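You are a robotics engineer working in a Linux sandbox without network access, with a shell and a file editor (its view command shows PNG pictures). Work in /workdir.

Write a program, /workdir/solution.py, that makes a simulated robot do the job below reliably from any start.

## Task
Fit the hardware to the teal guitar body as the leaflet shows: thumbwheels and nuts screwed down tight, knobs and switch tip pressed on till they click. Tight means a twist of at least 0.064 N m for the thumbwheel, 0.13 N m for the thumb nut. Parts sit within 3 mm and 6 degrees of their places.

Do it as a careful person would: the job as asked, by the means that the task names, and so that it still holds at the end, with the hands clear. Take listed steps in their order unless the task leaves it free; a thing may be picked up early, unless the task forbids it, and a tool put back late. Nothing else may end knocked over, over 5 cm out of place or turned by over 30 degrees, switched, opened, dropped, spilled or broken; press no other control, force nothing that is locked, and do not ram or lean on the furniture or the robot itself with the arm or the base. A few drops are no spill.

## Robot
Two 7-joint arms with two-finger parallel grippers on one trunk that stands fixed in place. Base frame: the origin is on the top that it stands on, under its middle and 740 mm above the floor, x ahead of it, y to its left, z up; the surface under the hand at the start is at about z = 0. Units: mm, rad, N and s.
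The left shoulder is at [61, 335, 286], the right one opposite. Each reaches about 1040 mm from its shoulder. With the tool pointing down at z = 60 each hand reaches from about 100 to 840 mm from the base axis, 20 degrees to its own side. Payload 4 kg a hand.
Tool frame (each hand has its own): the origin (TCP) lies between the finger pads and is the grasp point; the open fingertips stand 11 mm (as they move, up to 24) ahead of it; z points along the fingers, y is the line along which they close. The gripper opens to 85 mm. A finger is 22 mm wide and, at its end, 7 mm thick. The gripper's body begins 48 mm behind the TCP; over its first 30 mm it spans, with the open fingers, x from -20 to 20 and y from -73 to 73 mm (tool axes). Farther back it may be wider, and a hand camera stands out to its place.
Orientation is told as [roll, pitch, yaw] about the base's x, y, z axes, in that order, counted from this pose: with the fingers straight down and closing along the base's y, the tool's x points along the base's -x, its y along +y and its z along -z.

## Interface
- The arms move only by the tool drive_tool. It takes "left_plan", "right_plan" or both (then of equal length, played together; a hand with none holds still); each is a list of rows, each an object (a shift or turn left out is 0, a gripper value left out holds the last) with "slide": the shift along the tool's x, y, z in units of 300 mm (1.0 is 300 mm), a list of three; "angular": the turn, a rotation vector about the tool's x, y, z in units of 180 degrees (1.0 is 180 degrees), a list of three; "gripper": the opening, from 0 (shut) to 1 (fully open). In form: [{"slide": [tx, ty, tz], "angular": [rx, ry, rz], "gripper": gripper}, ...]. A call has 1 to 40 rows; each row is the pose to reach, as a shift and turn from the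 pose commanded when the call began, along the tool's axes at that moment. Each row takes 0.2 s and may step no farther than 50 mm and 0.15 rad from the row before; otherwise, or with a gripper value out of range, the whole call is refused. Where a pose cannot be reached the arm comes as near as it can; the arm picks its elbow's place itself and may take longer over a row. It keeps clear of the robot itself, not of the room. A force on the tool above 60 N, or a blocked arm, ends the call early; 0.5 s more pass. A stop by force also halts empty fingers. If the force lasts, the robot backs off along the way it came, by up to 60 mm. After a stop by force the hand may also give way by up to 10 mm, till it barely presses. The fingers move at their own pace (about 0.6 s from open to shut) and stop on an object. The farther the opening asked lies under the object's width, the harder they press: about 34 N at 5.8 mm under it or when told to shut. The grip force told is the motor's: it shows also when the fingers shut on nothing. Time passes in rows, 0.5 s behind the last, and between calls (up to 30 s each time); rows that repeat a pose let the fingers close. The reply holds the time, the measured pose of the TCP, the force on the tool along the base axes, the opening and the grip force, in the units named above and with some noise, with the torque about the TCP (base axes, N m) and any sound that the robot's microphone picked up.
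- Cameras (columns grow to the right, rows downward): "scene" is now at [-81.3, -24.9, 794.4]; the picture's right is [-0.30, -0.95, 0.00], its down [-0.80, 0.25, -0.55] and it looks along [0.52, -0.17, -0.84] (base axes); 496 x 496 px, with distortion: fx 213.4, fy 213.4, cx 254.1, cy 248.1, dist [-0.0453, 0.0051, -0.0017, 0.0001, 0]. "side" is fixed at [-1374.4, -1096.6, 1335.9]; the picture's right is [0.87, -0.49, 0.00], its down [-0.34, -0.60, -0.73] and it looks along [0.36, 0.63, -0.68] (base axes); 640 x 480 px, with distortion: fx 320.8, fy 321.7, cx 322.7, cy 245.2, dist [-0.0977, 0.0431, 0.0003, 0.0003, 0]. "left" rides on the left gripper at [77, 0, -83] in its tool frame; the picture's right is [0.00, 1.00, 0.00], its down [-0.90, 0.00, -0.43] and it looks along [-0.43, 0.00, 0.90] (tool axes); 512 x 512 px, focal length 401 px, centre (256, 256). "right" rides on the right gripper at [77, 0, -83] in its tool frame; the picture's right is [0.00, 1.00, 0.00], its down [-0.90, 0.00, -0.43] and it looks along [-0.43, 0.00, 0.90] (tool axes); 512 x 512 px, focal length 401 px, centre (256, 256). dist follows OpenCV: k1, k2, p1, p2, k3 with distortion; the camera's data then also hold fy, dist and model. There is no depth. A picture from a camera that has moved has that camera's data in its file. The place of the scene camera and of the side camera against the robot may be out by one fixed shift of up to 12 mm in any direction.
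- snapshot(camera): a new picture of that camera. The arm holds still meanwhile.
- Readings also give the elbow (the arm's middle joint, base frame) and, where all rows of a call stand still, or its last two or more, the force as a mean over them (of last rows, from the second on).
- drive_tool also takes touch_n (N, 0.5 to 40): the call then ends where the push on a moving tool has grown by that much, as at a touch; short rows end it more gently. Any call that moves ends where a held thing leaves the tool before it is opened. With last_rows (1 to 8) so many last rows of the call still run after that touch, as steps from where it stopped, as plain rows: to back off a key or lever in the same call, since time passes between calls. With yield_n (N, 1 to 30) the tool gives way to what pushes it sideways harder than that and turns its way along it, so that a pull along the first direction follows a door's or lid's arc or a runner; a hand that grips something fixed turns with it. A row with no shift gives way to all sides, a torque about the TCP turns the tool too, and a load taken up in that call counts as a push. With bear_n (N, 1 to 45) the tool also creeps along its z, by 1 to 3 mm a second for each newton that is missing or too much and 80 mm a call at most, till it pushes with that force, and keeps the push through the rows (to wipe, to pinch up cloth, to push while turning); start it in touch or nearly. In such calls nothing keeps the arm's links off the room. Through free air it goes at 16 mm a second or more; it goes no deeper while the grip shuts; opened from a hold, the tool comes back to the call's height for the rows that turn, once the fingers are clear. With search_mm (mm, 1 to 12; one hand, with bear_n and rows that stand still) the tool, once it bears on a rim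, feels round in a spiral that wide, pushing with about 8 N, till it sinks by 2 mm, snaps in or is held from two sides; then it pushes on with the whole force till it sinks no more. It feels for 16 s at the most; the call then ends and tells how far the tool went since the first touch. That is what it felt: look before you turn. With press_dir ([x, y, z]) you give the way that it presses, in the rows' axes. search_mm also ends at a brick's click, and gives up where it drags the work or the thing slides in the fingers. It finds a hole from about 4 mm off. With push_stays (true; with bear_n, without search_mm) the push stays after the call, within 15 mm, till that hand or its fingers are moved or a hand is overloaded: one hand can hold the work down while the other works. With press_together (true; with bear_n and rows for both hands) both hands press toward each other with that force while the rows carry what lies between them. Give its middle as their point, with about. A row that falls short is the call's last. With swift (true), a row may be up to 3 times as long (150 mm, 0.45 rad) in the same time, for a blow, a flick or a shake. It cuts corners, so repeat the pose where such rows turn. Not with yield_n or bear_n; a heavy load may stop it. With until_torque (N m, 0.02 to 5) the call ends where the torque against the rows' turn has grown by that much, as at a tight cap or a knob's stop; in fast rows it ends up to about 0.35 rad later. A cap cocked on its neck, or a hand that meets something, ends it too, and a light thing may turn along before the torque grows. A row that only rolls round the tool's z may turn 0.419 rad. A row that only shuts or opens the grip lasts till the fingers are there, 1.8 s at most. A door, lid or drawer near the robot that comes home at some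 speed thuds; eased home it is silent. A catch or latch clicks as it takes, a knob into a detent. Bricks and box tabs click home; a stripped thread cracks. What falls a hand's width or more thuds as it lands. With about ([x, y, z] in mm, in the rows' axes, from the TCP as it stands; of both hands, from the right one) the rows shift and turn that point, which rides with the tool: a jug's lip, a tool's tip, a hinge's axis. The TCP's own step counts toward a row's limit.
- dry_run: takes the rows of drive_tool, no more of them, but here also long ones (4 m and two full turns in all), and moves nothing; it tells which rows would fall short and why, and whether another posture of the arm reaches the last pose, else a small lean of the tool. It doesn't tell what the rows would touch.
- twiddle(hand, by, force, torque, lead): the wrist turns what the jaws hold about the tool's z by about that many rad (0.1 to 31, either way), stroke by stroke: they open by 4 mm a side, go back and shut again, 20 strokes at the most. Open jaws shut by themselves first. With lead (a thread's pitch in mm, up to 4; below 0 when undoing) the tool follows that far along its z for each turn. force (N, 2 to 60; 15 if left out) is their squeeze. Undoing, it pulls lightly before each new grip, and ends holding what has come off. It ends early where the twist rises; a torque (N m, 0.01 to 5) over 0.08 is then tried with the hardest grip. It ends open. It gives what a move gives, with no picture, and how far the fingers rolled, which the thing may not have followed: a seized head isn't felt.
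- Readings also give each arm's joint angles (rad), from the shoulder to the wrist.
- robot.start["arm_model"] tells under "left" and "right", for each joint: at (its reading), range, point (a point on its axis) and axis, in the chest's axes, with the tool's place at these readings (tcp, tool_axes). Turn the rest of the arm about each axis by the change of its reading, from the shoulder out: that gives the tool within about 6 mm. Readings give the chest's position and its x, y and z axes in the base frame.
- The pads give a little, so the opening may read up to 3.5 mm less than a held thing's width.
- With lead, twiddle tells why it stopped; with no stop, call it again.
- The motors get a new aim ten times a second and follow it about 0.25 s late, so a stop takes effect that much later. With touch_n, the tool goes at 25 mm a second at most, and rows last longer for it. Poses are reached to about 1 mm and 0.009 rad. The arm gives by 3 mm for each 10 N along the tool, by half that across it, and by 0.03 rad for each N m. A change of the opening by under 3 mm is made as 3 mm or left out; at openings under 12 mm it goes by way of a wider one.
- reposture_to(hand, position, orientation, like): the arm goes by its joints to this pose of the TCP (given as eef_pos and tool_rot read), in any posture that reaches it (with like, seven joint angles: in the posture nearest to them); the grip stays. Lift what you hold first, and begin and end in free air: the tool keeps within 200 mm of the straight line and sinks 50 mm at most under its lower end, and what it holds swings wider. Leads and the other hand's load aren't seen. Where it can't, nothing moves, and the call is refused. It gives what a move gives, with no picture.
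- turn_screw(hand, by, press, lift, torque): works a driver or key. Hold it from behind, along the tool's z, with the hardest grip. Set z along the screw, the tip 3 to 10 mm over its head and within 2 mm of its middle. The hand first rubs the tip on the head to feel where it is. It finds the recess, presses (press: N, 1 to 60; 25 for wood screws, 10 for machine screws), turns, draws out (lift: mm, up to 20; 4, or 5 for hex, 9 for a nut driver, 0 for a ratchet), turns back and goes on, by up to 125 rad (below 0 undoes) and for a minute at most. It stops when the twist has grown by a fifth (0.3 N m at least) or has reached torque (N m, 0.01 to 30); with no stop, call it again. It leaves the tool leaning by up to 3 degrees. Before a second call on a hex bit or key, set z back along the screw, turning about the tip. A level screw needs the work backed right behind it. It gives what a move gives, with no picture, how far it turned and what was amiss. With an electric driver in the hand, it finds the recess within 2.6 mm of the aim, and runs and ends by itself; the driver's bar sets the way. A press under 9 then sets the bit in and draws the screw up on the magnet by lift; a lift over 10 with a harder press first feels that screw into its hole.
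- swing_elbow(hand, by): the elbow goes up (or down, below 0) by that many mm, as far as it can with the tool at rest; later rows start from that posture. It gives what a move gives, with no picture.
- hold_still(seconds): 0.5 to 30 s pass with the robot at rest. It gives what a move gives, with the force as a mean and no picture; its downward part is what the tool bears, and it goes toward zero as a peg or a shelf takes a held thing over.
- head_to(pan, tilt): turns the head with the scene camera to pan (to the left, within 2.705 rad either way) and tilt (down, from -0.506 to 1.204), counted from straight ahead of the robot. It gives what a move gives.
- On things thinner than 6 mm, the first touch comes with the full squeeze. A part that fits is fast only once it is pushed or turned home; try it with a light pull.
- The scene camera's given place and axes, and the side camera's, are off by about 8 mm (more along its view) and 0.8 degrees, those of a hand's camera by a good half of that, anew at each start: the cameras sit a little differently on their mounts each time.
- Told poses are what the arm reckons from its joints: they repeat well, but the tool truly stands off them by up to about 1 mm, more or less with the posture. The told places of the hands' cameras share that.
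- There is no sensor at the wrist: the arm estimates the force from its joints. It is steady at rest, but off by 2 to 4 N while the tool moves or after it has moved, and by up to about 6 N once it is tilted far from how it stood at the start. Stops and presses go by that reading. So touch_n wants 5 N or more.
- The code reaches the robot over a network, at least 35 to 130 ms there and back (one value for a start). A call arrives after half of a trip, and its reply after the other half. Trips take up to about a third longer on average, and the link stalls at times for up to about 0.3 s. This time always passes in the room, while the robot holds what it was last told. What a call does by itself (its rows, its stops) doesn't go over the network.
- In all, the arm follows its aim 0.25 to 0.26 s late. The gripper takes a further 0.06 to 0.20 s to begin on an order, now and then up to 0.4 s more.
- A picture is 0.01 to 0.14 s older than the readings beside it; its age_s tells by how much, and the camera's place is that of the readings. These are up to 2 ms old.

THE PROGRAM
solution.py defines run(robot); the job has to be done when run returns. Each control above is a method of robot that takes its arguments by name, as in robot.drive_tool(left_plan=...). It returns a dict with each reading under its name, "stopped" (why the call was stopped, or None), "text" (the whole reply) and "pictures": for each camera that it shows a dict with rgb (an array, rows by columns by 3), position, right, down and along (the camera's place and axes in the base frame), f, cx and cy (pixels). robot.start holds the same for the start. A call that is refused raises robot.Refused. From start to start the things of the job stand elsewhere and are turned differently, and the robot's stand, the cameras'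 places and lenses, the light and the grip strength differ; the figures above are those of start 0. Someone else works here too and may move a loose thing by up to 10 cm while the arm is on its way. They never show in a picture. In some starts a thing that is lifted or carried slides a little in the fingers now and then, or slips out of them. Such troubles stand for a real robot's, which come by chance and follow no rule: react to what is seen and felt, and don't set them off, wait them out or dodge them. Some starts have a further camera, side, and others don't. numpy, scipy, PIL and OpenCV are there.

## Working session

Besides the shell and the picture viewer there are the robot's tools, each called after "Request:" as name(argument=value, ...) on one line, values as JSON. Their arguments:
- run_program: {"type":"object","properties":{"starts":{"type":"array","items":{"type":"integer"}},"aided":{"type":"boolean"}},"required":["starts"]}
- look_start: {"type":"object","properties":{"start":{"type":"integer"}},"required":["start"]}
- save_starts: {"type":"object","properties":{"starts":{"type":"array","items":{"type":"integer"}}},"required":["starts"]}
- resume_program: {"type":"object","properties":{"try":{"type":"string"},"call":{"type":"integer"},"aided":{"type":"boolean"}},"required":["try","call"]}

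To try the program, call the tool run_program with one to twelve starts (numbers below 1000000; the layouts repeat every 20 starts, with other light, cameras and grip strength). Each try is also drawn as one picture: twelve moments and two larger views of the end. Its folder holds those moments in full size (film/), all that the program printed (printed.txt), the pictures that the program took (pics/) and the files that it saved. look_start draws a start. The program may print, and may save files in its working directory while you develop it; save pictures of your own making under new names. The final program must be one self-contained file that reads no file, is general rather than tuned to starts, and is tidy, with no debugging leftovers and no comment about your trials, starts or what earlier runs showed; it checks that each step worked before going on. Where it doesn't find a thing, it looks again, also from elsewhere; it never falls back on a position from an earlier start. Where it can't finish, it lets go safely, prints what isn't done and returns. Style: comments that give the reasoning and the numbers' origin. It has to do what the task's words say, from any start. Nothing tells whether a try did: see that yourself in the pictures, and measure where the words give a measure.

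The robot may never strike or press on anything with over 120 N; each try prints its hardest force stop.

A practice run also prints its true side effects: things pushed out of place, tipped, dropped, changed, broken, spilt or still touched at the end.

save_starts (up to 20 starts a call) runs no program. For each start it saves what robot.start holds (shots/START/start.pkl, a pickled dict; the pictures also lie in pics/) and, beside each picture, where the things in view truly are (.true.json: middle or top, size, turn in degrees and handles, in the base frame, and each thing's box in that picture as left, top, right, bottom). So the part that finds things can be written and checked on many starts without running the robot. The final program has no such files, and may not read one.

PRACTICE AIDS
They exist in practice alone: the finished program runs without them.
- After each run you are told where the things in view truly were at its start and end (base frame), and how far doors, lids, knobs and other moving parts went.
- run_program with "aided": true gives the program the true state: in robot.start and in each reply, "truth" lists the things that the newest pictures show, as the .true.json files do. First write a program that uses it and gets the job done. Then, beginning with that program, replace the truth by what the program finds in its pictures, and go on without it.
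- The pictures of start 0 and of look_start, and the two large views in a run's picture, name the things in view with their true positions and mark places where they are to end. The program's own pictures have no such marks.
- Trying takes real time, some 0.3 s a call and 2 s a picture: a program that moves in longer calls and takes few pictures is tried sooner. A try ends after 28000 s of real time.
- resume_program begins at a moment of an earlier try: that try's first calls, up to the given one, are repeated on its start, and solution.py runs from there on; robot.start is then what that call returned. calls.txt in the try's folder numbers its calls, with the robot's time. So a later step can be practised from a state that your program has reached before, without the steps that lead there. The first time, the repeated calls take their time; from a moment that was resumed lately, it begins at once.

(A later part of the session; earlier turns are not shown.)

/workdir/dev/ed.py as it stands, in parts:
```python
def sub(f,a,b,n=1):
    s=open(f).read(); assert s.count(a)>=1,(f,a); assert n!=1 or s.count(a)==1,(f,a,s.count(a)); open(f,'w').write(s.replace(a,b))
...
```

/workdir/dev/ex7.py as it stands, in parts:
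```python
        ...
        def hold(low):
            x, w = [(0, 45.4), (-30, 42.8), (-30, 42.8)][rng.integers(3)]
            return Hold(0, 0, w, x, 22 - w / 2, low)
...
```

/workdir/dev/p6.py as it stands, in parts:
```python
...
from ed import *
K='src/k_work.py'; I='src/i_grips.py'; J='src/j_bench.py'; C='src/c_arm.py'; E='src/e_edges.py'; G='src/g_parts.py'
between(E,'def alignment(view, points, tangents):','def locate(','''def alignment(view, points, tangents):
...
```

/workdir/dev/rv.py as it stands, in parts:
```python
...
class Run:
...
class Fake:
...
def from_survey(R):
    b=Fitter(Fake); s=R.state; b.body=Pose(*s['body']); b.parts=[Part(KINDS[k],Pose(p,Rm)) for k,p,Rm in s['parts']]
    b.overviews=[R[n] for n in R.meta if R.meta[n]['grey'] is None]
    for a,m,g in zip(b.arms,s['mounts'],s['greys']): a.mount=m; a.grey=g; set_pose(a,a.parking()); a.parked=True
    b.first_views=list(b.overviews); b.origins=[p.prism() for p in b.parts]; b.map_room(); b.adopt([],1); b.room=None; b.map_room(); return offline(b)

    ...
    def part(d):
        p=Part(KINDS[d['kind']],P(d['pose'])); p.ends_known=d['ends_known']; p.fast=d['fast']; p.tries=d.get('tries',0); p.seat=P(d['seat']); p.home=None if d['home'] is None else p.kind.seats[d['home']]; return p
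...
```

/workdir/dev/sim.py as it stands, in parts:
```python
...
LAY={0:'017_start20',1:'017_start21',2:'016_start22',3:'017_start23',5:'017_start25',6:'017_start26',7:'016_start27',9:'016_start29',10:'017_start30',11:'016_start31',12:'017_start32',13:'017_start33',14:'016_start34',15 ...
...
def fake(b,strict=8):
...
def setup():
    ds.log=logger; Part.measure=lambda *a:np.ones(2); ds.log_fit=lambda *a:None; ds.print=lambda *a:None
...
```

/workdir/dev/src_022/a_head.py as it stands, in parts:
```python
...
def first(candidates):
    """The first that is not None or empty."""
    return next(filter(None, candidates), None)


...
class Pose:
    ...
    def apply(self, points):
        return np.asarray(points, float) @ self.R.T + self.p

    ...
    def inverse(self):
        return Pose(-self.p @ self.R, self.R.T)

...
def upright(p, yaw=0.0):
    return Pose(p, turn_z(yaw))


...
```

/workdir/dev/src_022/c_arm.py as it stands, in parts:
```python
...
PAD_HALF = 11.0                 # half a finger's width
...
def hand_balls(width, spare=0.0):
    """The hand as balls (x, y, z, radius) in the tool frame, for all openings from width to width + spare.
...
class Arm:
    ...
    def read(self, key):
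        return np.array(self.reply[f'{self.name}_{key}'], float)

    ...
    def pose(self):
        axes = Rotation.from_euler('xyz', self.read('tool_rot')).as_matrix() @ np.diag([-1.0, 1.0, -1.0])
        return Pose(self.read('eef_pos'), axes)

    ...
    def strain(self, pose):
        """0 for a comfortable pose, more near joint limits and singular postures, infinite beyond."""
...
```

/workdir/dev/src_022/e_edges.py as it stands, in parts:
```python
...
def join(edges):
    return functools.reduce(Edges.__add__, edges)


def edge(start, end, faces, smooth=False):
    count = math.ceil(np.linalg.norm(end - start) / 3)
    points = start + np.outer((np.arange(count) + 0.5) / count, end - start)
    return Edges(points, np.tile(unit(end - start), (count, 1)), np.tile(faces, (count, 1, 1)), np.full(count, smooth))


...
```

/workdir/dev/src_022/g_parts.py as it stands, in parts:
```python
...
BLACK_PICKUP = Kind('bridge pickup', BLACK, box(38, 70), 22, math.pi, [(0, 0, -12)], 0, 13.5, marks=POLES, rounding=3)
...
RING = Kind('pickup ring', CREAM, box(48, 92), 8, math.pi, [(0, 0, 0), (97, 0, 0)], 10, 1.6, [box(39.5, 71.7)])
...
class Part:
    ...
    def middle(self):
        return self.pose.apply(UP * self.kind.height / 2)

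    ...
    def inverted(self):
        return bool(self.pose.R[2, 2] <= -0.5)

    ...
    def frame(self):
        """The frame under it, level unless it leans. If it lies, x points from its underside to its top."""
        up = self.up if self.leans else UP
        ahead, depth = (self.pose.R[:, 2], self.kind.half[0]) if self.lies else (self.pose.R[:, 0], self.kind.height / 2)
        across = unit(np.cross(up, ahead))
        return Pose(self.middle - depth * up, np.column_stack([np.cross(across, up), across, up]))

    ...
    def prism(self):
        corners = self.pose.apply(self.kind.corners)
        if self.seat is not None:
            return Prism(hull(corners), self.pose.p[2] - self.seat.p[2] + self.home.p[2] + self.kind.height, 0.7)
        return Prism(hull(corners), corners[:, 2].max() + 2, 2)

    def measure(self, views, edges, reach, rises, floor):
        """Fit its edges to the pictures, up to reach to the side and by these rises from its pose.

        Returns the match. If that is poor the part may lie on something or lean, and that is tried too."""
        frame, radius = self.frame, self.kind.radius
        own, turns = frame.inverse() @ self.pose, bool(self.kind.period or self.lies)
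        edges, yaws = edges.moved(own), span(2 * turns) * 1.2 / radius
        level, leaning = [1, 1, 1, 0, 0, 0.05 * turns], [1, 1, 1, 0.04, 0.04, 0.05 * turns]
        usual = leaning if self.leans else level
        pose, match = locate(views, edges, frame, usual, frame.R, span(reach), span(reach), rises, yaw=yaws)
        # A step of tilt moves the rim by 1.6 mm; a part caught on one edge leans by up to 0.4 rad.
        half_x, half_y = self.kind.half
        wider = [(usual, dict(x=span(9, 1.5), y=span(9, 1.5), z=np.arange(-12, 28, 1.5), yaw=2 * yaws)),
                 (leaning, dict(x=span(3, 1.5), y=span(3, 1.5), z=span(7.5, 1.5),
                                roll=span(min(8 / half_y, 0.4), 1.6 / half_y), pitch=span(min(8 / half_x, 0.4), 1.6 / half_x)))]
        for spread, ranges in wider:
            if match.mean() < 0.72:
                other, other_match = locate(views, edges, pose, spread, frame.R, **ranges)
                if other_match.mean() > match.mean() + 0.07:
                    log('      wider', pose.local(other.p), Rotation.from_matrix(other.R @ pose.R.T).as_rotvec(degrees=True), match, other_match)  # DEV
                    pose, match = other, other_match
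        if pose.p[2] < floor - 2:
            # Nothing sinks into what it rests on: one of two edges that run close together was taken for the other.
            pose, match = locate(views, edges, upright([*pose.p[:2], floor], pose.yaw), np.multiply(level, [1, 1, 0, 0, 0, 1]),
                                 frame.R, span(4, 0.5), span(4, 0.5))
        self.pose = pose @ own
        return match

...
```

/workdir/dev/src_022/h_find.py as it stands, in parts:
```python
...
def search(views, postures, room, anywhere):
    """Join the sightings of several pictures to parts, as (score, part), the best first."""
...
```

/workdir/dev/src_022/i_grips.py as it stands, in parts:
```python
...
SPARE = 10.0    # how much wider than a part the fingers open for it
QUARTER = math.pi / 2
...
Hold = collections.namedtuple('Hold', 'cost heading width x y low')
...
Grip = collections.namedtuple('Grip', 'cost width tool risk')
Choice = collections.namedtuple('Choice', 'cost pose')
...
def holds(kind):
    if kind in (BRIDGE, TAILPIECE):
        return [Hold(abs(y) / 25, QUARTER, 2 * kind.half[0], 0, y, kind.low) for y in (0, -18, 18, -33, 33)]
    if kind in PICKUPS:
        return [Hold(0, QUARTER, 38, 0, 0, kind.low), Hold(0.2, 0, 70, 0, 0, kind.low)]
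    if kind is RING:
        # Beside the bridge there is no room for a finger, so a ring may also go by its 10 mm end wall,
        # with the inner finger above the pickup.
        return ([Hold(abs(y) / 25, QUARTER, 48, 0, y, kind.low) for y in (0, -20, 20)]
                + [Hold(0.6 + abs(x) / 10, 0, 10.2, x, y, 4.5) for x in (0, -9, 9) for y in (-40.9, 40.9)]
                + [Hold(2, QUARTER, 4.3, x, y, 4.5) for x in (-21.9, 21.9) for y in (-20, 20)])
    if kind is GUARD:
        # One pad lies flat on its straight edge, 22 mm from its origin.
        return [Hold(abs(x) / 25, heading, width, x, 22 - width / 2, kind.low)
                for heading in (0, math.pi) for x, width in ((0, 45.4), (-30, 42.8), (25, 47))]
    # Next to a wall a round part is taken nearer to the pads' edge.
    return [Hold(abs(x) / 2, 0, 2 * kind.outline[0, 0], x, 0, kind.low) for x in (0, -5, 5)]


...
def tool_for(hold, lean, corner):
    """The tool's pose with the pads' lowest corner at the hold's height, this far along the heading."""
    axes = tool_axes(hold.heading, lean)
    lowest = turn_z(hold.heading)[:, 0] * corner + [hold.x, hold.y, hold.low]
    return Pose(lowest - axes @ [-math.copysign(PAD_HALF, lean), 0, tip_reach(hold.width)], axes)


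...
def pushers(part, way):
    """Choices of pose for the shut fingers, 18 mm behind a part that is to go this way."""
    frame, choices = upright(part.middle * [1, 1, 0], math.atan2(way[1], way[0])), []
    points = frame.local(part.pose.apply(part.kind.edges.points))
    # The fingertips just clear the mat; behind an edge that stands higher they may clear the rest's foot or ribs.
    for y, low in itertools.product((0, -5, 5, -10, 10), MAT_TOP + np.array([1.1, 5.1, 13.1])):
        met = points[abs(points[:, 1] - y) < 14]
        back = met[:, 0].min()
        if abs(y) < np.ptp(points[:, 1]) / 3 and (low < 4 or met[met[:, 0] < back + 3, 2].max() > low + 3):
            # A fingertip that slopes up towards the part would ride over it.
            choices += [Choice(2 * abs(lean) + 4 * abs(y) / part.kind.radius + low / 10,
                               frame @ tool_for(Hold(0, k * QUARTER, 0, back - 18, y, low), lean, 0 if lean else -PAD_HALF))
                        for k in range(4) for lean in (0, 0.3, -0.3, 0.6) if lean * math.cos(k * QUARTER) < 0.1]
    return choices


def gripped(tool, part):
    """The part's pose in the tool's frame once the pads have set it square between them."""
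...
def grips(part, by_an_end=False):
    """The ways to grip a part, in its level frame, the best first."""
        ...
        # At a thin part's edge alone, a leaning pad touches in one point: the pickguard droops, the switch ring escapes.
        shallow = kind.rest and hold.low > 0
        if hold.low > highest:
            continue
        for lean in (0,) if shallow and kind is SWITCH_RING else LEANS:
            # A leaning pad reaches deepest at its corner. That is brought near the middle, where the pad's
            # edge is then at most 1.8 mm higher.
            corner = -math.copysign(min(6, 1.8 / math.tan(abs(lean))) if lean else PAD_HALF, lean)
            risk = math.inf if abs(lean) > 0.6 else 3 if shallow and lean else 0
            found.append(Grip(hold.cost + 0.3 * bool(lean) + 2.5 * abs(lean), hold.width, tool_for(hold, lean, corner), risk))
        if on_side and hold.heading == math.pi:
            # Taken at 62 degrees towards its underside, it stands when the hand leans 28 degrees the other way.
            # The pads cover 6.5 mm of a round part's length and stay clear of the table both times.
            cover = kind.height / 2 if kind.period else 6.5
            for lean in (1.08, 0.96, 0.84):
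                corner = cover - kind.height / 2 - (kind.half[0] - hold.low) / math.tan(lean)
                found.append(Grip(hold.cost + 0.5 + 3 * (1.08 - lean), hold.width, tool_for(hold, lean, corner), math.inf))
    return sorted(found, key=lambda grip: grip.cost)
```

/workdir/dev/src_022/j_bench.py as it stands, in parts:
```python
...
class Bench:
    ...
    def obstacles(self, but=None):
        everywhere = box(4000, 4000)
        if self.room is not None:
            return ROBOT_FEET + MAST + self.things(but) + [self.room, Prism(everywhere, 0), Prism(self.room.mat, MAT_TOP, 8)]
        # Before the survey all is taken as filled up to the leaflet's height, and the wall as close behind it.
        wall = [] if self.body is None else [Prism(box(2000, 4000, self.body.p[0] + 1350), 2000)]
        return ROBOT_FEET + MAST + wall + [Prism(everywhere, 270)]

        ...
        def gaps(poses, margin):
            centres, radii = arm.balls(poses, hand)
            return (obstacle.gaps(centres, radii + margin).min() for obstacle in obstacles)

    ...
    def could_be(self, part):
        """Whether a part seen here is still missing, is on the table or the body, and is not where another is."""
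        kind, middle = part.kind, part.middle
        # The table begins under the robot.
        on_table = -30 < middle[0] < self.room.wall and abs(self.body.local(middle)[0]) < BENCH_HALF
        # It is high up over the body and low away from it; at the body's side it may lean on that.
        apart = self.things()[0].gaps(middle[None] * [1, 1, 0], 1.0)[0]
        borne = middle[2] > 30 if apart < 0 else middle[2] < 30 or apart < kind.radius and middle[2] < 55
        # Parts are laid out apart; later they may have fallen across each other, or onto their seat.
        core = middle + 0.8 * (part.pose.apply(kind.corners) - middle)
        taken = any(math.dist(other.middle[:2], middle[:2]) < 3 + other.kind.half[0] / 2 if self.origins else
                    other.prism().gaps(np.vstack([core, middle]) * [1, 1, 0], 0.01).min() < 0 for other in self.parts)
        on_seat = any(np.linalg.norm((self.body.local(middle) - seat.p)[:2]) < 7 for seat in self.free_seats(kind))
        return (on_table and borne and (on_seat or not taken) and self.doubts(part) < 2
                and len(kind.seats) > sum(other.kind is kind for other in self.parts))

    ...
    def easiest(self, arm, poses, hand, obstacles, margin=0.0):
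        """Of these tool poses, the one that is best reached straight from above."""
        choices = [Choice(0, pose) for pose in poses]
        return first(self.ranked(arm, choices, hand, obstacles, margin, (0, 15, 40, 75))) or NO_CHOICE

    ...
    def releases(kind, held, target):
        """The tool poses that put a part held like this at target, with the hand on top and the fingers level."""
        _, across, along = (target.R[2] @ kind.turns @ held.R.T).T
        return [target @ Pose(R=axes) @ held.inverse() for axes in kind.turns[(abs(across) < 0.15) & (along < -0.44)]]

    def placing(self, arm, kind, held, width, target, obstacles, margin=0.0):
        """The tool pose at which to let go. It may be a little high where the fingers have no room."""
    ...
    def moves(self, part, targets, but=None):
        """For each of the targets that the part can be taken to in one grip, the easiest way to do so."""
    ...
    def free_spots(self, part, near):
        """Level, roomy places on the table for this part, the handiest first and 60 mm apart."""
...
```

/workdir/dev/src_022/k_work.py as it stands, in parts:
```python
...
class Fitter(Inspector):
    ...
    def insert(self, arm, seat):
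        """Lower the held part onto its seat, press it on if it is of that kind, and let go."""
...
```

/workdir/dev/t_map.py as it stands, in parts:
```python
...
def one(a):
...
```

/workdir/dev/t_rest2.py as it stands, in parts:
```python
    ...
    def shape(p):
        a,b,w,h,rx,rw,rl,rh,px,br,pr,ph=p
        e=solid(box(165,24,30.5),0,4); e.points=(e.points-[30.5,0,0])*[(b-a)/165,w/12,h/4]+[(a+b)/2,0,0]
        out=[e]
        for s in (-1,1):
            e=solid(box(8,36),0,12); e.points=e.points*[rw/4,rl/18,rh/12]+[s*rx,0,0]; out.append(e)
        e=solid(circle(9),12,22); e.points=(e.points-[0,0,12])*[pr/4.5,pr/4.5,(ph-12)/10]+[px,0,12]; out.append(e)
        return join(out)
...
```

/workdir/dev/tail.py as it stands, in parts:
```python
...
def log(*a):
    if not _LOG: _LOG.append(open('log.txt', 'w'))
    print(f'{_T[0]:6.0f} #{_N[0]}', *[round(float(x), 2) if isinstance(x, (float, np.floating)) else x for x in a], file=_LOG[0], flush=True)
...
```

```bash
cd /workdir; awk '/TROUBLE the pickup ring has left/{p=1} p' runs/022_start66/log.txt | grep -v -E "dry run|touch_n|by way of|swing_elbow|body off| above | eased |found |--- " | head -32 | cut -c1-170; echo; awk '/--- switch tip/{p=1} p' runs/022_start75/log.txt | grep -v -E "dry run|touch_n|by way of|swing_elbow|body off| above | eased |found |--- " | head -32 | cut -c1-170; echo;  awk '/--- switch tip/{p=1} p' runs/022_start65/log.txt | grep -v -E "dry run|touch_n|by way of|swing_elbow|body off| above | eased |found |--- " | head -32 | cut -c1-170
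```

```text
  1968 #118 TROUBLE the pickup ring has left the fingers
  1983 #120 seek pickup ring [(0.75, 353.0, -87.0, 52.0, 0), (0.74, 353.0, -87.0, 53.0, 0), (0.68, 353.0, -87.0, 54.0, 9)]
  2010 #122       wider [ 2.13 -1.82 -4.87] [-2.12  1.11  0.64] [0.63 0.72] [0.71 0.8 ]
  2010 #122 seat pickup ring off [ 2.18 -4.49 -0.01] angle 3.4 match [0.71 0.8 ]
  2088 #129       wider [0.72 0.6  3.31] [ 2.16  5.9  -0.6 ] [0.67 0.46] [0.98 0.95]
  2088 #129 loose pickup ring at [352.5  -87.47  54.93] off [-2.23 -2.15  5.46] 0.05 match 0.96 paint 1.0
  2088 #129 TROUBLE no hand had room to take a pickup ring
  2103 #131 seat pickup ring off [-0.18 -2.83  6.23] angle 2.1 match [0.8  0.71]
  2112 #131 pressed home [ 0.55  0.5  -0.61] False
  2129 #133 seat pickup ring off [-0.04 -3.14  5.86] angle 2.3 match [0.79 0.68]
  2198 #140 loose pickup ring at [352.16 -86.17  57.44] off [0.14 0.81 1.79] 0.02 match 0.64 paint 1.0
  2198 #140 TROUBLE no hand had room to take a pickup ring
  2203 #140 move pickup ring right cost 1.86 w 10.2 lean 0.0 from [352.16 -86.17  57.44] to [348.87 -86.95  45.79]
  2215 #142       wider [-0.32  1.   -1.29] [ 0.13  7.08 -2.4 ] [0.61 0.6 ] [0.94 0.89]
  2215 #142 loose pickup ring at [352.95 -86.99  55.48] off [ 0.3  -0.81 -1.93] -0.06 match 0.92 paint 1.0
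  2215 #142 move pickup ring right cost 2.89 w 10.2 lean 0.01 from [352.95 -86.99  55.57] to [456.   179.99   2.  ]
  2227 #144 loose pickup ring at [352.85 -87.19  55.4 ] off [-0.09 -0.22 -0.17] 0.0 match 0.95 paint 1.0
  2231 #144 down 0.05 [-0.33  0.04  0.05] lift 1.1
  2234 #144 shut 9.9 of 10.2 moved [-0.43 -0.06 -0.05] lift 1.2
  2242 #145 held pickup ring [-0.15  0.16 -0.12] [ 0.06 -0.11 -0.07] [0.97] | [-0.15  0.16 -0.17] [ 0.09 -0.26 -0.05] [0.97] |
  2246 #145 put down 1.09 0.3
  2249 #145 move pickup ring right cost 1.91 w 10.2 lean 0.0 from [456.04 179.49   6.  ] to [348.87 -86.95  45.79]
  2261 #147 loose pickup ring at [456.18 179.89   5.93] off [ 0.14  0.4  -0.07] -0.0 match 0.93 paint 1.0
  2265 #147 down -0.32 [-0.17 -0.09 -0.32] lift 1.3
  2269 #147 shut 9.9 of 10.2 moved [-0.17 -0.19 -0.42] lift 2.0
  2283 #149 held pickup ring [0.01 0.   0.01] [-0.02 -0.2  -0.13] [0.86] | [-0.12  0.05 -0.24] [-0.22 -1.63 -0.2 ] [0.86] |
  2292 #149 lowered [-0.21 -0.33 -4.22] 0.23 depth 4.14 force [-1.3  2.2  2.5] lift -0.1
  2305 #151 seat pickup ring off [-0.15 -0.24 -0.38] angle 0.2 match [0.98 0.85]
  2305 #151 move pickup ring right cost 1.63 w 48 lean 0.0 from [ 415.42 -385.68    6.  ] to [ 349.27 -184.02   46.12]
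  2318 #153 loose pickup ring at [ 414.82 -385.66    5.32] off [-0.6   0.02 -0.68] 0.0 match 0.95 paint 1.0
  2323 #153 down 0.03 [-0.12 -0.44  0.03] lift 3.1
  2326 #153 shut 48.0 of 48 moved [-0.02 -0.34  0.03] lift 2.5

  2175 #145 loose switch tip at [575.48 244.38   4.81] off [ 1.31 -2.08 -1.24] -0.25 match 0.73 paint 1.0
  2175 #145       hole 16 [26. 26. 26. 28. 29. 26. 27. 28. 29. 29. 29. 28. 30. 32. 31. 31. 33.]
  2221 #152 loose switch tip at [575.3  244.27   4.71] off [-0.11 -0.17 -1.34] 0.18 match 0.77 paint 1.0
  2221 #152 TROUBLE no hand had room to take a switch tip
  2246 #152 shoved switch tip from [548.65 235.88  33.18] by [93.57 35.29  0.  ] went [93.35 35.22 -0.28]
  2259 #154 seek switch tip [(0.82, 600.0, 234.0, 7.0, 90), (0.71, 600.0, 234.0, 11.0, 90), (0.57, 600.0, 236.0, 9.0, 0)]
  2259 #154 TROUBLE neither hand gets over the switch tip
  2262 #154 move switch tip left cost 7.33 w 12.1 lean 0.75 from [599.7  233.51   6.05] to [372.   364.13   2.  ]
  2287 #156 loose switch tip at [599.03 233.7    6.32] off [-0.8   0.25  0.26] 0.58 match 0.85 paint 1.0
  2291 #156 down -0.37 [-0.2   0.15 -0.37] lift 1.5
  2295 #156 shut 12.6 of 12.1 moved [-0.1   0.15 -0.27] lift 0.7
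  2305 #157 held switch tip [ 1.1  -0.59  1.01] [-0.  0.  0.] [0.91] | [ 1.24 -0.19  1.15] [  0.   -12.31  -0.  ] [0.77] |
  2309 #157 put down 0.03 0.3
  2311 #157 move switch tip left cost 1.57 w 12.1 lean -0.15 from [371.86 364.24  10.  ] to [ 433.78 -138.52   58.45]
  2322 #159 loose switch tip at [371.44 363.11   9.19] off [-0.41 -1.13 -0.81] 0.0 match 0.82 paint 1.0
  2322 #159       hole 16 [123. 120. 119. 116. 115. 115. 112. 111. 110. 109. 110. 109. 108. 107. 106. 106. 106.]
  2326 #159 down -0.16 [-0.78  0.09 -0.16] lift -0.6
  2330 #159 shut 11.8 of 12.1 moved [ 0.32 -0.01 -0.16] lift -1.7
  2342 #161 held switch tip [-0.15  0.59 -0.26] [ 0.    0.01 -0.  ] [0.66] | [-0.14  0.7  -0.15] [0.   2.72 0.  ] [0.67] |
  2349 #161 lowered [ -0.41   0.16 -11.06] 0.21 depth 11.06 force [-1.8 -1.9  1.3] lift -0.4
  2350 #161        drive_tool {'bear_n': 19, 'press_dir': [0.14952608582996263, 1.9088955217607567e-08, 0.9887577810851202]} -> None | heard: snap
  2352 #161 pressed 19 depth 13.36 True
  2374 #163 seat switch tip off [-0.81  0.92 -0.86] angle 0.0 match [0.8  0.84]
  2374 #163 move tone knob right cost 0.58 w 25.22 lean 0.0 from [327.53 275.95  10.  ] to [241.83 124.74  47.98]
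  2401 #165 loose tone knob at [328.41 275.74   9.56] off [ 0.88 -0.21 -0.44] -0.0 match 0.66 paint 1.0
  2401 #165       hole 16 [78. 78. 77. 77. 77. 76. 76. 76. 76. 76. 76. 76. 76. 76. 77. 78. 78.]
  2406 #165 down -0.16 [-0.21 -0.24 -0.16] lift 1.1
  2410 #165 shut 24.8 of 25.22 moved [ 0.19 -0.54  0.14] lift -0.2
  2421 #167 held tone knob [-0.23  0.22 -0.96] [-0.    0.05  0.  ] [0.68] | [-0.19  0.47 -0.62] [-0.    2.54  0.  ] [0.7] |
  2428 #167 lowered [  0.07   0.38 -10.3 ] 0.18 depth 10.3 force [1.9 2.1 4. ] lift 1.4
  2430 #167        drive_tool {'bear_n': 19, 'press_dir': [0.0008646349036106415, 5.37815527216032e-08, 0.9999996262031706]} -> None | heard: snap
  2431 #167 pressed 19 depth 12.0 True

  2496 #225 TROUBLE neither hand gets over the switch tip
  2502 #225 move switch tip right cost 4.08 w 16 lean -0.3 from [166.92 360.41   6.05] to [500.   280.69   8.05]
  2522 #227 loose switch tip at [166.23 360.6    6.79] off [-0.72  0.21  0.74] 0.09 match 0.79 paint 1.0
  2526 #227 down -0.47 [ 0.36  0.09 -0.47] lift 2.0
  2529 #227 shut 16.0 of 16 moved [ 0.36 -0.01 -0.57] lift 2.0
  2538 #228 held switch tip [ 0.1  -0.    0.68] [-0.  0.  0.] [0.55] | [-0.27 -0.    2.03] [ -0.   -23.48   0.  ] [0.56] |
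  2542 #228 put down 1.43 1.9
  2572 #230 loose switch tip at [490.94 280.27   8.4 ] off [-1.01 -0.51  0.33] 0.01 match 0.88 paint 1.0
  2572 #230       hole 0 [55. 54. 53. 52. 43. 28. 25. 25. 24. 22. 21. 30. 51. 56. 56. 56. 56.]
  2572 #230 move switch tip right cost 2.72 w 12.1 lean 1.08 from [490.94 280.27   8.05] to [456.   244.69   2.  ]
  2594 #232 loose switch tip at [491.38 280.19   9.67] off [ 0.44 -0.1   1.61] -0.0 match 0.82 paint 1.0
  2598 #232 down 0.78 [-0.18  0.07  0.78] lift -1.8
  2601 #232 shut 12.1 of 12.1 moved [-0.28  0.07  0.88] lift -1.4
  2611 #233 held switch tip [ 0.1  -0.3   0.08] [ 0.   -0.02  0.  ] [0.88] | [ 0.46 -0.53  0.87] [-0.   -5.25  0.  ] [0.83] |
  2615 #233 put down 1.7 2.2
  2617 #233 move switch tip right cost 1.63 w 12.1 lean 0.15 from [456.03 244.52  10.  ] to [ 433.07 -140.52   55.64]
  2631 #235 loose switch tip at [457.73 244.83  10.45] off [1.7  0.31 0.45] 0.0 match 0.78 paint 1.0
  2631 #235       hole 16 [155. 156. 158. 159. 160. 161. 163. 166. 169. 172. 175. 177. 180. 183. 187. 190. 193.]
  2635 #235 down -0.22 [-0.26  0.08 -0.22] lift 0.9
  2638 #235 shut 12.1 of 12.1 moved [-0.26  0.18  0.68] lift 0.5
  2650 #237 held switch tip [-0.16  0.07 -0.29] [ 0.   -0.02  0.  ] [0.] | [ 0.27 -0.57 -3.96] [ -0.   -24.97   0.  ] [0.] |
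  2661 #237 lowered [-0.11 -0.1  -5.99] 0.05 depth 5.99 force [1.3 3.3 0.5] lift -2.0
  2663 #237 pressed 19 depth 6.5 False
  2681 #239 seat switch tip off [-0.95  0.81  2.13] angle 0.0 match [0.86 0.23]
  2690 #241 seat switch tip off [-2.64  1.62 -2.32] angle 0.0 match [0.79 0.29]
  2690 #241 move switch tip right cost 2.34 w 12.1 lean 0.0 from [ 435.33 -138.73   61.42] to [ 433.09 -140.86   55.73]
  2701 #243       wider [  0.93  -1.02 -14.14] [-0. -0.  0.] [0.81 0.32] [0.77 0.51]
  2701 #243 loose switch tip at [ 434.32 -138.53   48.72] off [ -1.01   0.19 -12.69] 0.0 match 0.64 paint 0.0
  2711 #245 seek switch tip [(0.82, 399.0, -149.0, 52.0, 90), (0.74, 401.0, -148.0, 57.0, 90), (0.45, 402.0, -151.0, 54.0, 0)]
  2726 #247 loose switch tip at [ 399.16 -148.63   52.45] off [-0.27  0.53  0.66] 0.47 match 0.79 paint 1.0
  2726 #247       hole 0 [66. 65. 66. 64. 62. 62. 63. 61. 60. 59. 60. 60. 59. 57. 56. 56. 57.]
  2726 #247 move switch tip right cost 4.09 w 12.1 lean -0.3 from [ 399.16 -148.63   51.79] to [ 560.   -307.31    6.05]
```

```bash
cd /workdir; python - <<'E'
import glob,re,collections
C=collections.Counter(); D=collections.defaultdict(list)
for f in sorted(glob.glob('runs/01[4-9]_*/log.txt')+glob.glob('runs/022_*/log.txt')):
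    txt=open(f).read()
    if '=== DROP' in txt or '=== drill' in txt: continue
    key=None; held=None
    for l in txt.split('\n'):
        m=re.search(r' move (.*) (left|right) cost \S+ w (\S+) lean (\S+)',l)
        if m: key=(m[1],round(float(m[3])))
        if ' shut ' in l and 'TROUBLE' not in l: C[key]+=1; held=key
        if 'TROUBLE' in l and ('left the tool' in l or 'left the fingers' in l):
            r=re.search(r'(on its way)?: stopped in row (\d+)',l); D[held].append(f.split('/')[1][1:3]+'.'+f.split('/')[1][9:]+(':'+('w' if r[1] else 'l')+r[2] if r else ':-'))
for k in sorted(C,key=str): print(k,C[k],len(D[k]),' '.join(D[k]))
E
cat dev/t_v.py
```

```text
('bridge pickup', 38) 7 0 
('bridge pickup', 70) 36 1 22.75:w8
('bridge', 14) 36 0 
('neck pickup', 38) 40 4 14.17:- 16.21:- 19.44:l3 22.63:w5
('neck pickup', 70) 8 0 
('pickguard', 43) 28 1 19.51:w1
('pickguard', 45) 23 2 16.29:- 16.32:w24
('pickguard', 47) 7 0 
('pickup ring', 10) 76 12 19.48:l3 19.50:w9 19.52:w10 19.57:w9 22.61:w8 22.61:l3 22.61:l3 22.61:l3 22.66:- 22.70:w1 22.70:w13 22.72:w6
('pickup ring', 48) 27 1 16.32:-
('spacer', 16) 72 1 22.61:w7
('switch ring', 33) 31 0 
('switch tip', 12) 81 4 16.21:- 16.32:w25 22.63:w23 22.63:w12
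('switch tip', 16) 18 0 
('tailpiece', 12) 2 0 
('tailpiece', 18) 37 2 16.21:- 22.66:w4
('thumb nut', 19) 71 1 19.49:w11
('thumbwheel', 19) 77 3 22.65:w15 22.65:l3 22.75:w8
('tone knob', 25) 69 2 14.17:- 16.20:-
('volume knob', 25) 57 0 
None 32 0 
import sys; sys.path.insert(0,'/workdir/dev')
from rv import *
R=Run(sys.argv[1]); ns=[int(a) for a in sys.argv[2:]]
ims=[]
for n in ns:
    v=R[n]; im=(255*(v.rgb[...,::-1]/255)**.75).astype(np.uint8).copy(); cv2.putText(im,f'#{n} {v.meta["arm"]} {v.tool.p.round()}',(3,14),0,0.5,(0,255,255),1); ims.append(im)
w=min(4,len(ims)); ims+=[ims[0]*0]*(-len(ims)%w)
im=np.vstack([np.hstack(ims[k:k+w]) for k in range(0,len(ims),w)])
if w==4: im=cv2.resize(im,None,fx=.8,fy=.8,interpolation=cv2.INTER_AREA)
cv2.imwrite('/workdir/dev/v/m.png',im)
```

```bash
cd /workdir; cat dev/ed.py; python - <<'E'
import sys; sys.path.insert(0,'dev')
from ed import *
sub('src/j_bench.py','''        # Parts are laid out apart; later they may have fallen across each other, or onto their seat.
        core = middle + 0.8 * (part.pose.apply(kind.corners) - middle)
        taken = any(math.dist(other.middle[:2], middle[:2]) < 3 + other.kind.half[0] / 2 if self.origins else
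                    other.prism().gaps(np.vstack([core, middle]) * [1, 1, 0], 0.01).min() < 0 for other in self.parts)
''','''        if self.origins:
            # It may have fallen across another part, and a ring may lie round one.
            taken = any(math.dist(other.middle[:2], middle[:2]) < 3 + other.kind.half[0] / 2
                        for other in self.parts if (kind is RING) == (other.kind is RING))
        else:
            # Parts are laid out apart.
            core = np.vstack([middle, middle + 0.8 * (part.pose.apply(kind.corners) - middle)]) * [1, 1, 0]
            taken = any(other.prism().gaps(core, 0.01).min() < 0 for other in self.parts)
''')
sub('src/i_grips.py','''    # Next to a wall a round part is taken nearer to the pads' edge.
    return [Hold(abs(x) / 2, 0, 2 * kind.outline[0, 0], x, 0, kind.low) for x in (0, -5, 5)]''','''    # Next to a wall a round part is taken nearer to the pads' edge.
    return [Hold(min(abs(x) / 2, 3), 0, 2 * kind.outline[0, 0], x, 0, kind.low) for x in (0, -5, 5, -11, 11)]''')
sub('src/i_grips.py','''            risk = math.inf if abs(lean) > 0.6 else 3 if shallow and lean else 0
            found.append(Grip(hold.cost + 0.3 * bool(lean) + 2.5 * abs(lean), hold.width, tool_for(hold, lean, corner), risk))
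''','''            # A round part is touched only at its middle, so the pad has to cover that.
            inset = -(corner + hold.x) * math.copysign(1, lean)
            if kind.period or 0.5 < inset < 17.5 and hold.low + inset * math.tan(abs(lean)) < highest + 1.1:
                cost = hold.cost + 0.3 * bool(lean) + 2.5 * abs(lean)
                risk = math.inf if abs(lean) > 0.6 else 3 if shallow and lean else 0
                found.append(Grip(cost, hold.width, tool_for(hold, lean, corner), risk))
''')
sub('src/i_grips.py','''            choices += [Choice(2 * abs(lean) + 4 * abs(y) / part.kind.radius + low / 10,
                               frame @ tool_for(Hold(0, k * QUARTER, 0, back - 18, y, low), lean, 0 if lean else -PAD_HALF))
                        for k in range(4) for lean in (0, 0.3, -0.3, 0.6) if lean * math.cos(k * QUARTER) < 0.1]
''','''            choices += [Choice(2 * abs(lean) + 4 * abs(y) / part.kind.radius + low / 10,
                               frame @ tool_for(Hold(0, k * QUARTER, 0, back - 18, y, low), lean, corner))
                        for lean, corner in ((0, -11), (0.15, -11), (-0.15, 11), (0.3, 0), (-0.3, 0), (0.6, 0))
                        for k in range(4) if lean * math.cos(k * QUARTER) < 0.1]
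''')
sub('src/g_parts.py','''        for spread, ranges in wider:
            if match.mean() < 0.72:''','''        for spread, ranges in wider:
            # The large, pale ring shows so well that even a wrong fit comes to 0.8.
            if match.mean() < (0.85 if self.kind is RING else 0.72):''')
E
RUN=022 timeout 400 python dev/t_map.py 65:70; cp dev/v/m.png dev/v/m1.png; python dev/t_v.py 022_start65 235 236 237 239; python - <<'E'
import cv2,numpy as np
a=cv2.imread('/workdir/dev/v/m1.png'); b=cv2.imread('/workdir/dev/v/m.png')
a=cv2.resize(a,(b.shape[0],)*2); cv2.imwrite('/workdir/dev/v/m.png',np.hstack([a,b]))
E
cat dev/sim.py
```

```text
def sub(f,a,b,n=1):
    s=open(f).read(); assert s.count(a)>=1,(f,a); assert n!=1 or s.count(a)==1,(f,a,s.count(a)); open(f,'w').write(s.replace(a,b))
def between(f,a,b,new):
    s=open(f).read(); i=s.index(a); j=s.index(b,i) if b else len(s); open(f,'w').write(s[:i]+new+s[j:])
"""Offline job: planning and travel only."""
import sys; sys.path.insert(0,'/workdir/dev')
import rv, ds
from rv import *
LAY={0:'017_start20',1:'017_start21',2:'016_start22',3:'017_start23',5:'017_start25',6:'017_start26',7:'016_start27',9:'016_start29',10:'017_start30',11:'016_start31',12:'017_start32',13:'017_start33',14:'016_start34',15:'017_start35',16:'017_start36',17:'017_start37',19:'017_start39'}
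if os.path.exists('/workdir/dev/lay.json'): LAY.update({int(k):v for k,v in json.load(open('/workdir/dev/lay.json')).items()})
OUT=[]
def logger(*a): OUT.append(' '.join(str(round(float(x),2)) if isinstance(x,(float,np.floating)) else str(x) for x in a))
class Dummy:
    def __init__(s,arm): s.tool=arm.pose; s.camera=arm.pose@HAND_CAMERA
def fake(b,strict=8):
    b.truth={}
    for a in b.arms:
        def can_follow(rows,a=a):
            o=b.other(a); g=b.clearance(a,rows,a.hand(),o.rods(o.pose,o.read('elbow'))[:2]+COLUMNS[:1]*(a.name=='right')+COLUMNS[1:]*(a.name=='left'))
            if g[-1]<strict: logger('REFUSED goal',g[-1]); raise OutOfReach('goal')
            if g.min()<min(strict,g[0]-.5): logger('refused way',g.min()); return False
            return True
        def drive(rows,opening=None,a=a,**o):
            if opening==0 and getattr(b,'expect',None): opening=b.expect-1
            set_pose(a,rows[-1],opening if opening is None else min(opening,85)); a.rows=getattr(a,'rows',0)+len(rows)
            if 'bear_n' in o: a.heard_click=True
        def call(control,a=a,**k): a.reply['text']='fingers rolled: 0'; return 'torque'
        a.can_follow=can_follow; a.drive=drive; a.call=call; a.look=lambda a=a:Dummy(a); a.reply[a.name+'_contact_force']=[0,0,0]
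    def shut(arm,part,width,pick): b.expect=width; Fitter.shut(arm,part,width,pick); b.expect=None
    def refit_loose(arm,part,pose): return b.look_twice(arm,pose,part.pose.apply(part.kind.corners),part)[-1]
    def tell_ends(part): 
        part.shows_hole=lambda v,z:z==0; Fitter.tell_ends(b,part)
    def look_round(part): raise Stop('no move')
    b.shut=shut; b.refit_loose=refit_loose; b.refit_held=lambda *a:None; b.refit_body=lambda *a:True; b.tell_ends=tell_ends; b.look_round=look_round
    return b
class Stop(Exception): pass
def setup():
    ds.log=logger; Part.measure=lambda *a:np.ones(2); ds.log_fit=lambda *a:None; ds.print=lambda *a:None
def summary():
    s=''
    for l in OUT:
        w=l.split()
        if w[0]=='move':
            i=w.index('cost'); s+=' %s%s%s'%(w[i-1][0],w[i+1][:3],'/%s'%w[i+5] if float(w[i+5]) else '')
        elif w[0]=='TROUBLE': s+=' [%s]'%l[8:60]
        elif 'by way of' in l: s+=' via'
        elif 'no view' in l: s+=' nv'
        elif w[0] in('REFUSED','refused'): s+=w[0][0]
    OUT.clear(); return s
def job(L):
    b=from_survey(Run(LAY[L])); setup(); fake(b); out=''; t0=time.process_time()
    b.rest=[]; ps=b.parts; b.parts=[]; b.origins=[]; b.adopt([(1,p) for p in ps],0); b.origins=[p.prism() for p in b.parts]; OUT.clear()
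    for kind in LEAFLET_ORDER:
        for seat in kind.seats:
            t=time.process_time()
            if not [p for p in b.parts if p.kind is kind and p.seat is None]: res=' absent'
            else:
                try: b.fit(kind,seat); res=''
                except (Trouble,Stop) as e: res=' FAILED %s'%e
            s=summary()+res; t=time.process_time()-t
            if seat in b.free_seats(kind):
                p=first(p for p in b.parts if p.kind is kind and p.seat is None) or Part(kind,None)
                if p.pose is None: b.parts.append(p)
                else: s+=str(p.middle.round())
                p.pose=b.body@seat; p.home=p.seat=seat
                for a in b.arms: a.load=None; set_pose(a,a.parking())
            if (len(s)>11 and kind is not TIP) or len(s)>34 or t>20 or s[2:5]>'2.6': out+='\n    %s:%s (%.0fs)'%(kind.name,s,t)
    return 'L%d cpu %.0f rows %d'%(L,time.process_time()-t0,sum(a.rows for a in b.arms))+out
if __name__=='__main__':
    from multiprocessing import Pool
    for r in Pool(2,maxtasksperchild=1).imap(job,[int(a) for a in sys.argv[1:]] or sorted(LAY)): print(r,flush=True)
```

View /workdir/dev/v/m.png

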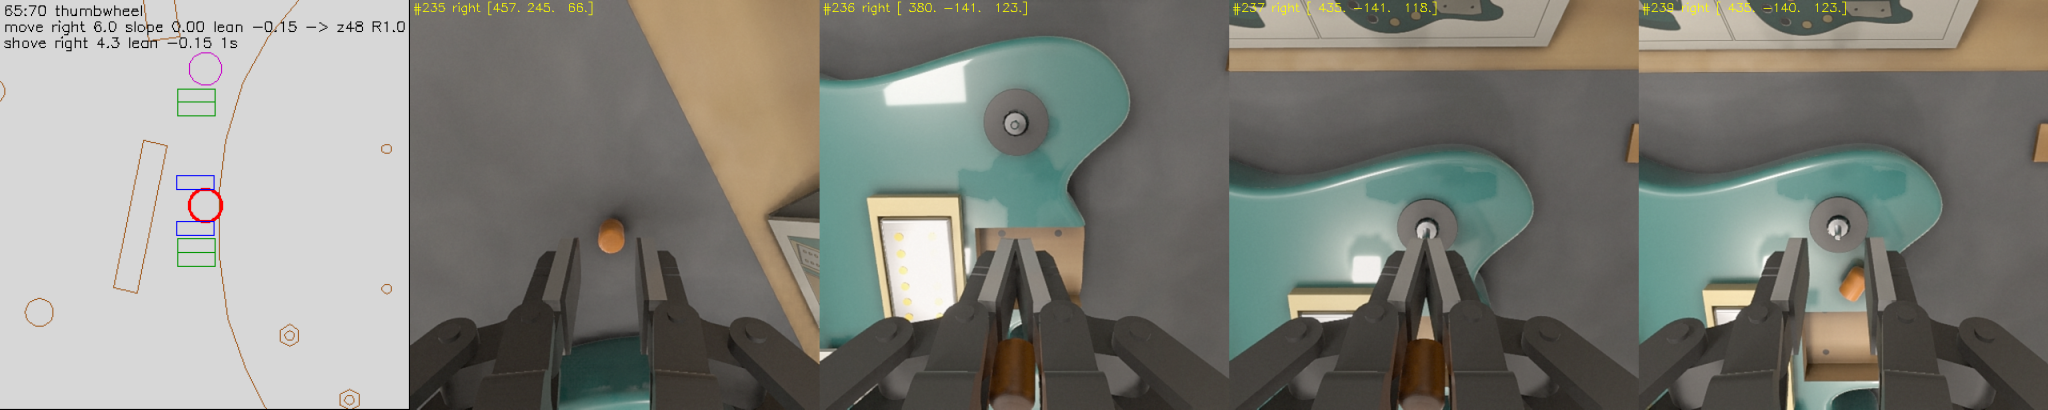

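```bash
cd /workdir; python - <<'E'
import glob,re,collections,numpy as np
M=collections.defaultdict(list)
for f in sorted(glob.glob('runs/01[7-9]_*/log.txt')+glob.glob('runs/02[02]_*/log.txt')):
    for l in open(f):
        m=re.search(r'#(\d+) held ([a-z ]+) \[.*\[([\d. ]+)\] \|.*\[([\d. ]+)\] \|',l)
        if m: M[m[2]].append((max(float(m[3]),float(m[4])),f.split('/')[1][1:3]+'.'+f.split('/')[1][9:]+'#'+m[1]))
for k,v in M.items(): v.sort(); print(k,len(v),v[:5])
E
cat > dev/t_inv.py <<'E'
import sys; sys.path.insert(0,'/workdir/dev')
from sim import *
b=from_survey(Run(LAY[0])); setup(); fake(b); kind=BLACK_PICKUP; rng=np.random.default_rng(0)
p=first(p for p in b.parts if p.kind is kind); spot=b.free_spots(p,p.middle)[0]; p.pose=upright(spot,1.0)@kind.inverted.offset
print(p.middle,p.inverted,p.overturned)
spots=b.free_spots(p,p.middle)
t=time.process_time()
lay=[upright(s,y)@kind.lying.offset for s in spots[:3] for y in np.arange(0,6.2,math.pi/4)]
opts=grips(p); nominal=[(p.frame@g.tool).inverse()@p.pose for g in opts]
for g,n in zip(opts,nominal):
    r=b.releases(kind,n,lay[0])
    if r: print(round(g.cost,2),g.width,g.tool.p.round(1),g.tool.R[:,2].round(2),[(x.p-lay[0].p).round(1) for x in r],[x.R[:,2].round(2) for x in r],[x.apply(hand_balls(g.width,10)[:,:3])[:,2].min().round(1) for x in r])
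for m in b.moves(p,lay):
    laid=Part(kind,m.target); on=first(b.moves(laid,[laid.frame],p))
    print(m.arm.name,round(m.cost,1),m.target.p.round(),on and round(on.cost,1))
print(time.process_time()-t)
E
timeout 300 python dev/t_inv.py
```

```text
pickguard 140 [(0.63, '20.21#101'), (0.64, '20.21#99'), (0.65, '20.21#100'), (0.68, '17.30#61'), (0.71, '17.21#45')]
thumbwheel 82 [(0.42, '17.25#70'), (0.51, '17.39#71'), (0.52, '17.21#69'), (0.53, '17.20#52'), (0.57, '17.21#75')]
bridge 30 [(0.64, '19.51#75'), (0.64, '19.57#57'), (0.66, '19.42#60'), (0.66, '20.48#77'), (0.66, '22.66#57')]
spacer 62 [(0.12, '20.48#94'), (0.69, '22.63#69'), (0.71, '22.72#63'), (0.73, '19.54#63'), (0.79, '19.42#72')]
tailpiece 28 [(0.65, '19.57#75'), (0.74, '20.20#99'), (0.75, '19.50#75'), (0.75, '22.66#79'), (0.75, '22.70#75')]
thumb nut 61 [(0.74, '19.49#81'), (0.75, '22.70#81'), (0.76, '19.47#87'), (0.76, '19.58#83'), (0.76, '22.75#85')]
bridge pickup 47 [(0.21, '20.35#88'), (0.32, '20.35#89'), (0.33, '20.35#64'), (0.33, '20.35#80'), (0.36, '20.35#81')]
neck pickup 38 [(0.33, '20.23#80'), (0.59, '20.23#92'), (0.63, '22.76#107'), (0.64, '19.59#107'), (0.65, '19.57#107')]
pickup ring 85 [(0.43, '22.61#156'), (0.66, '19.42#122'), (0.67, '19.52#123'), (0.69, '19.48#117'), (0.7, '19.42#116')]
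switch ring 29 [(0.63, '20.26#167'), (0.75, '22.70#141'), (0.78, '20.32#237'), (0.78, '22.63#152'), (0.78, '22.66#167')]
switch tip 93 [(0.0, '22.65#237'), (0.44, '19.48#546'), (0.44, '22.60#138'), (0.45, '22.73#138'), (0.47, '22.68#138')]
tone knob 68 [(0.34, '20.23#317'), (0.4, '20.23#336'), (0.53, '19.54#154'), (0.57, '22.72#162'), (0.6, '19.52#158')]
volume knob 72 [(0.59, '19.57#169'), (0.62, '22.70#176'), (0.66, '22.65#275'), (0.67, '19.57#167'), (0.67, '22.73#175')]
[ 360.   -371.77   13.  ] True False
2.0 70 [-2.7  0.  33.1] [ 0.56  0.   -0.83] [array([-11.1,   0. ,   2.7])] [array([ 0.83, -0.  , -0.56])] [np.float64(5.5)]
2.0 70 [ 2.7  0.  33.1] [-0.56  0.   -0.83] [array([-11.1,  -0. ,   2.7])] [array([ 0.83, -0.  , -0.56])] [np.float64(5.5)]
2.38 70 [-4.9  0.  32.9] [ 0.68  0.   -0.73] [array([-10.9,   0. ,   4.9])] [array([ 0.73, -0.  , -0.68])] [np.float64(6.8)]
2.55 70 [-2.7  0.  35.3] [ 0.56  0.   -0.83] [array([-13.3,   0. ,   2.7])] [array([ 0.83, -0.  , -0.56])] [np.float64(5.5)]
2.55 70 [ 2.7  0.  35.3] [-0.56  0.   -0.83] [array([-13.3,  -0. ,   2.7])] [array([ 0.83, -0.  , -0.56])] [np.float64(5.5)]
2.75 70 [-7.3  0.  32.2] [ 0.78  0.   -0.62] [array([-10.2,   0. ,   7.3])] [array([ 0.62, -0.  , -0.78])] [np.float64(8.8)]
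2.92 70 [-4.9  0.  35.1] [ 0.68  0.   -0.73] [array([-13.1,   0. ,   4.9])] [array([ 0.73, -0.  , -0.68])] [np.float64(6.8)]
3.0 70 [-2.7  0.  37.1] [ 0.56  0.   -0.83] [array([-15.1,   0. ,   2.7])] [array([ 0.83, -0.  , -0.56])] [np.float64(5.5)]
3.0 70 [ 2.7  0.  37.1] [-0.56  0.   -0.83] [array([-15.1,  -0. ,   2.7])] [array([ 0.83, -0.  , -0.56])] [np.float64(5.5)]
3.3 70 [-7.3  0.  34.4] [ 0.78  0.   -0.62] [array([-12.4,   0. ,   7.3])] [array([ 0.62, -0.  , -0.78])] [np.float64(8.8)]
3.38 70 [-4.9  0.  36.9] [ 0.68  0.   -0.73] [array([-14.9,   0. ,   4.9])] [array([ 0.73, -0.  , -0.68])] [np.float64(6.8)]
3.75 70 [-7.3  0.  36.2] [ 0.78  0.   -0.62] [array([-14.2,   0. ,   7.3])] [array([ 0.62, -0.  , -0.78])] [np.float64(8.8)]
left 4.3 [ 292. -352.   21.] None
0.693341384
```

```bash
cd /workdir; cat >> dev/t_inv.py <<'E'
obs=b.obstacles(p)
print([s.round() for s in spots])
for k,(g,n) in enumerate(zip(opts,nominal)):
    if not b.releases(kind,n,lay[0]) or g.cost>2.8: continue
    for arm in b.arms:
        c=b.easiest(arm,[p.frame@a@g.tool for a in kind.alike],hand_balls(g.width,SPARE),obs)
        s='%.2f %s %s pick %.1f'%(g.cost,g.tool.R[:,2].round(2),arm.name,c.cost)
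        if c.pose is not None:
            held=gripped(c.pose,p)
            for sp in spots[:4]:
                s+=' |'
                for y in np.arange(0,6.2,math.pi/4):
                    t=upright(sp,y)@kind.lying.offset; r=b.releases(kind,held,t)
                    s+=' %.1f'%b.placing(arm,kind,held,g.width,t,obs,0.5).cost+('s' if arm.strain(r[0])==math.inf else '')
        print(s)
for sp in spots[:6]:
    s=''
    for y in np.arange(0,6.2,math.pi/4):
        laid=Part(kind,upright(sp,y)@kind.lying.offset); on=first(b.moves(laid,[laid.frame],p)); s+=' %s'%(on and '%s%.1f'%(on.arm.name[0],on.cost))
    print(sp.round(),s)
E
timeout 300 python dev/t_inv.py | tail -n +15
```

```text
0.7151982199999996
[array([ 360., -372.,    2.]), array([ 420., -372.,    2.]), array([ 300., -360.,    2.]), array([ 648., -408.,    0.]), array([ 648., -480.,    0.]), array([ 624., -588.,    0.]), array([ 240., -348.,    2.]), array([588., 324.,   0.]), array([ 672., -540.,    0.]), array([648., 276.,   0.]), array([648., 192.,   0.]), array([648., 348.,   0.]), array([276., 288.,   2.]), array([180., 444.,   0.])]
2.00 [ 0.56  0.   -0.83] left pick 0.2 | inf infs infs infs infs inf infs infs | inf infs infs infs infs infs inf infs | inf infs infs infs infs inf infs infs | infs infs infs infs infs infs infs inf
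2.00 [ 0.56  0.   -0.83] right pick inf
2.00 [-0.56  0.   -0.83] left pick inf
2.00 [-0.56  0.   -0.83] right pick 0.2 | infs infs infs infs infs infs infs infs | infs infs infs infs infs infs infs infs | infs infs infs infs infs infs infs infs | infs infs inf infs infs infs inf infs
2.38 [ 0.68  0.   -0.73] left pick 0.2 | inf infs infs infs infs inf inf inf | inf infs infs infs infs infs inf inf | inf infs infs infs infs inf infs 1.5 | infs infs infs infs infs infs infs infs
2.38 [ 0.68  0.   -0.73] right pick inf
2.55 [ 0.56  0.   -0.83] left pick 0.2 | inf infs infs infs infs inf infs infs | inf infs infs infs infs infs inf infs | inf infs infs infs infs inf infs infs | infs infs infs infs infs infs infs inf
2.55 [ 0.56  0.   -0.83] right pick inf
2.55 [-0.56  0.   -0.83] left pick inf
2.55 [-0.56  0.   -0.83] right pick 0.2 | infs infs infs infs infs infs infs infs | infs infs infs infs infs infs infs infs | infs infs infs infs infs infs infs infs | infs infs inf infs infs infs inf infs
2.75 [ 0.78  0.   -0.62] left pick inf
2.75 [ 0.78  0.   -0.62] right pick inf
[ 360. -372.    2.]  None None None None None None None None
[ 420. -372.    2.]  None None None None None None None None
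[ 300. -360.    2.]  None None None l4.8 None None None None
[ 648. -408.    0.]  None None None None None r3.9 r2.4 None
[ 648. -480.    0.]  None None None None None r2.5 None None
[ 624. -588.    0.]  None None None None None None None None
```

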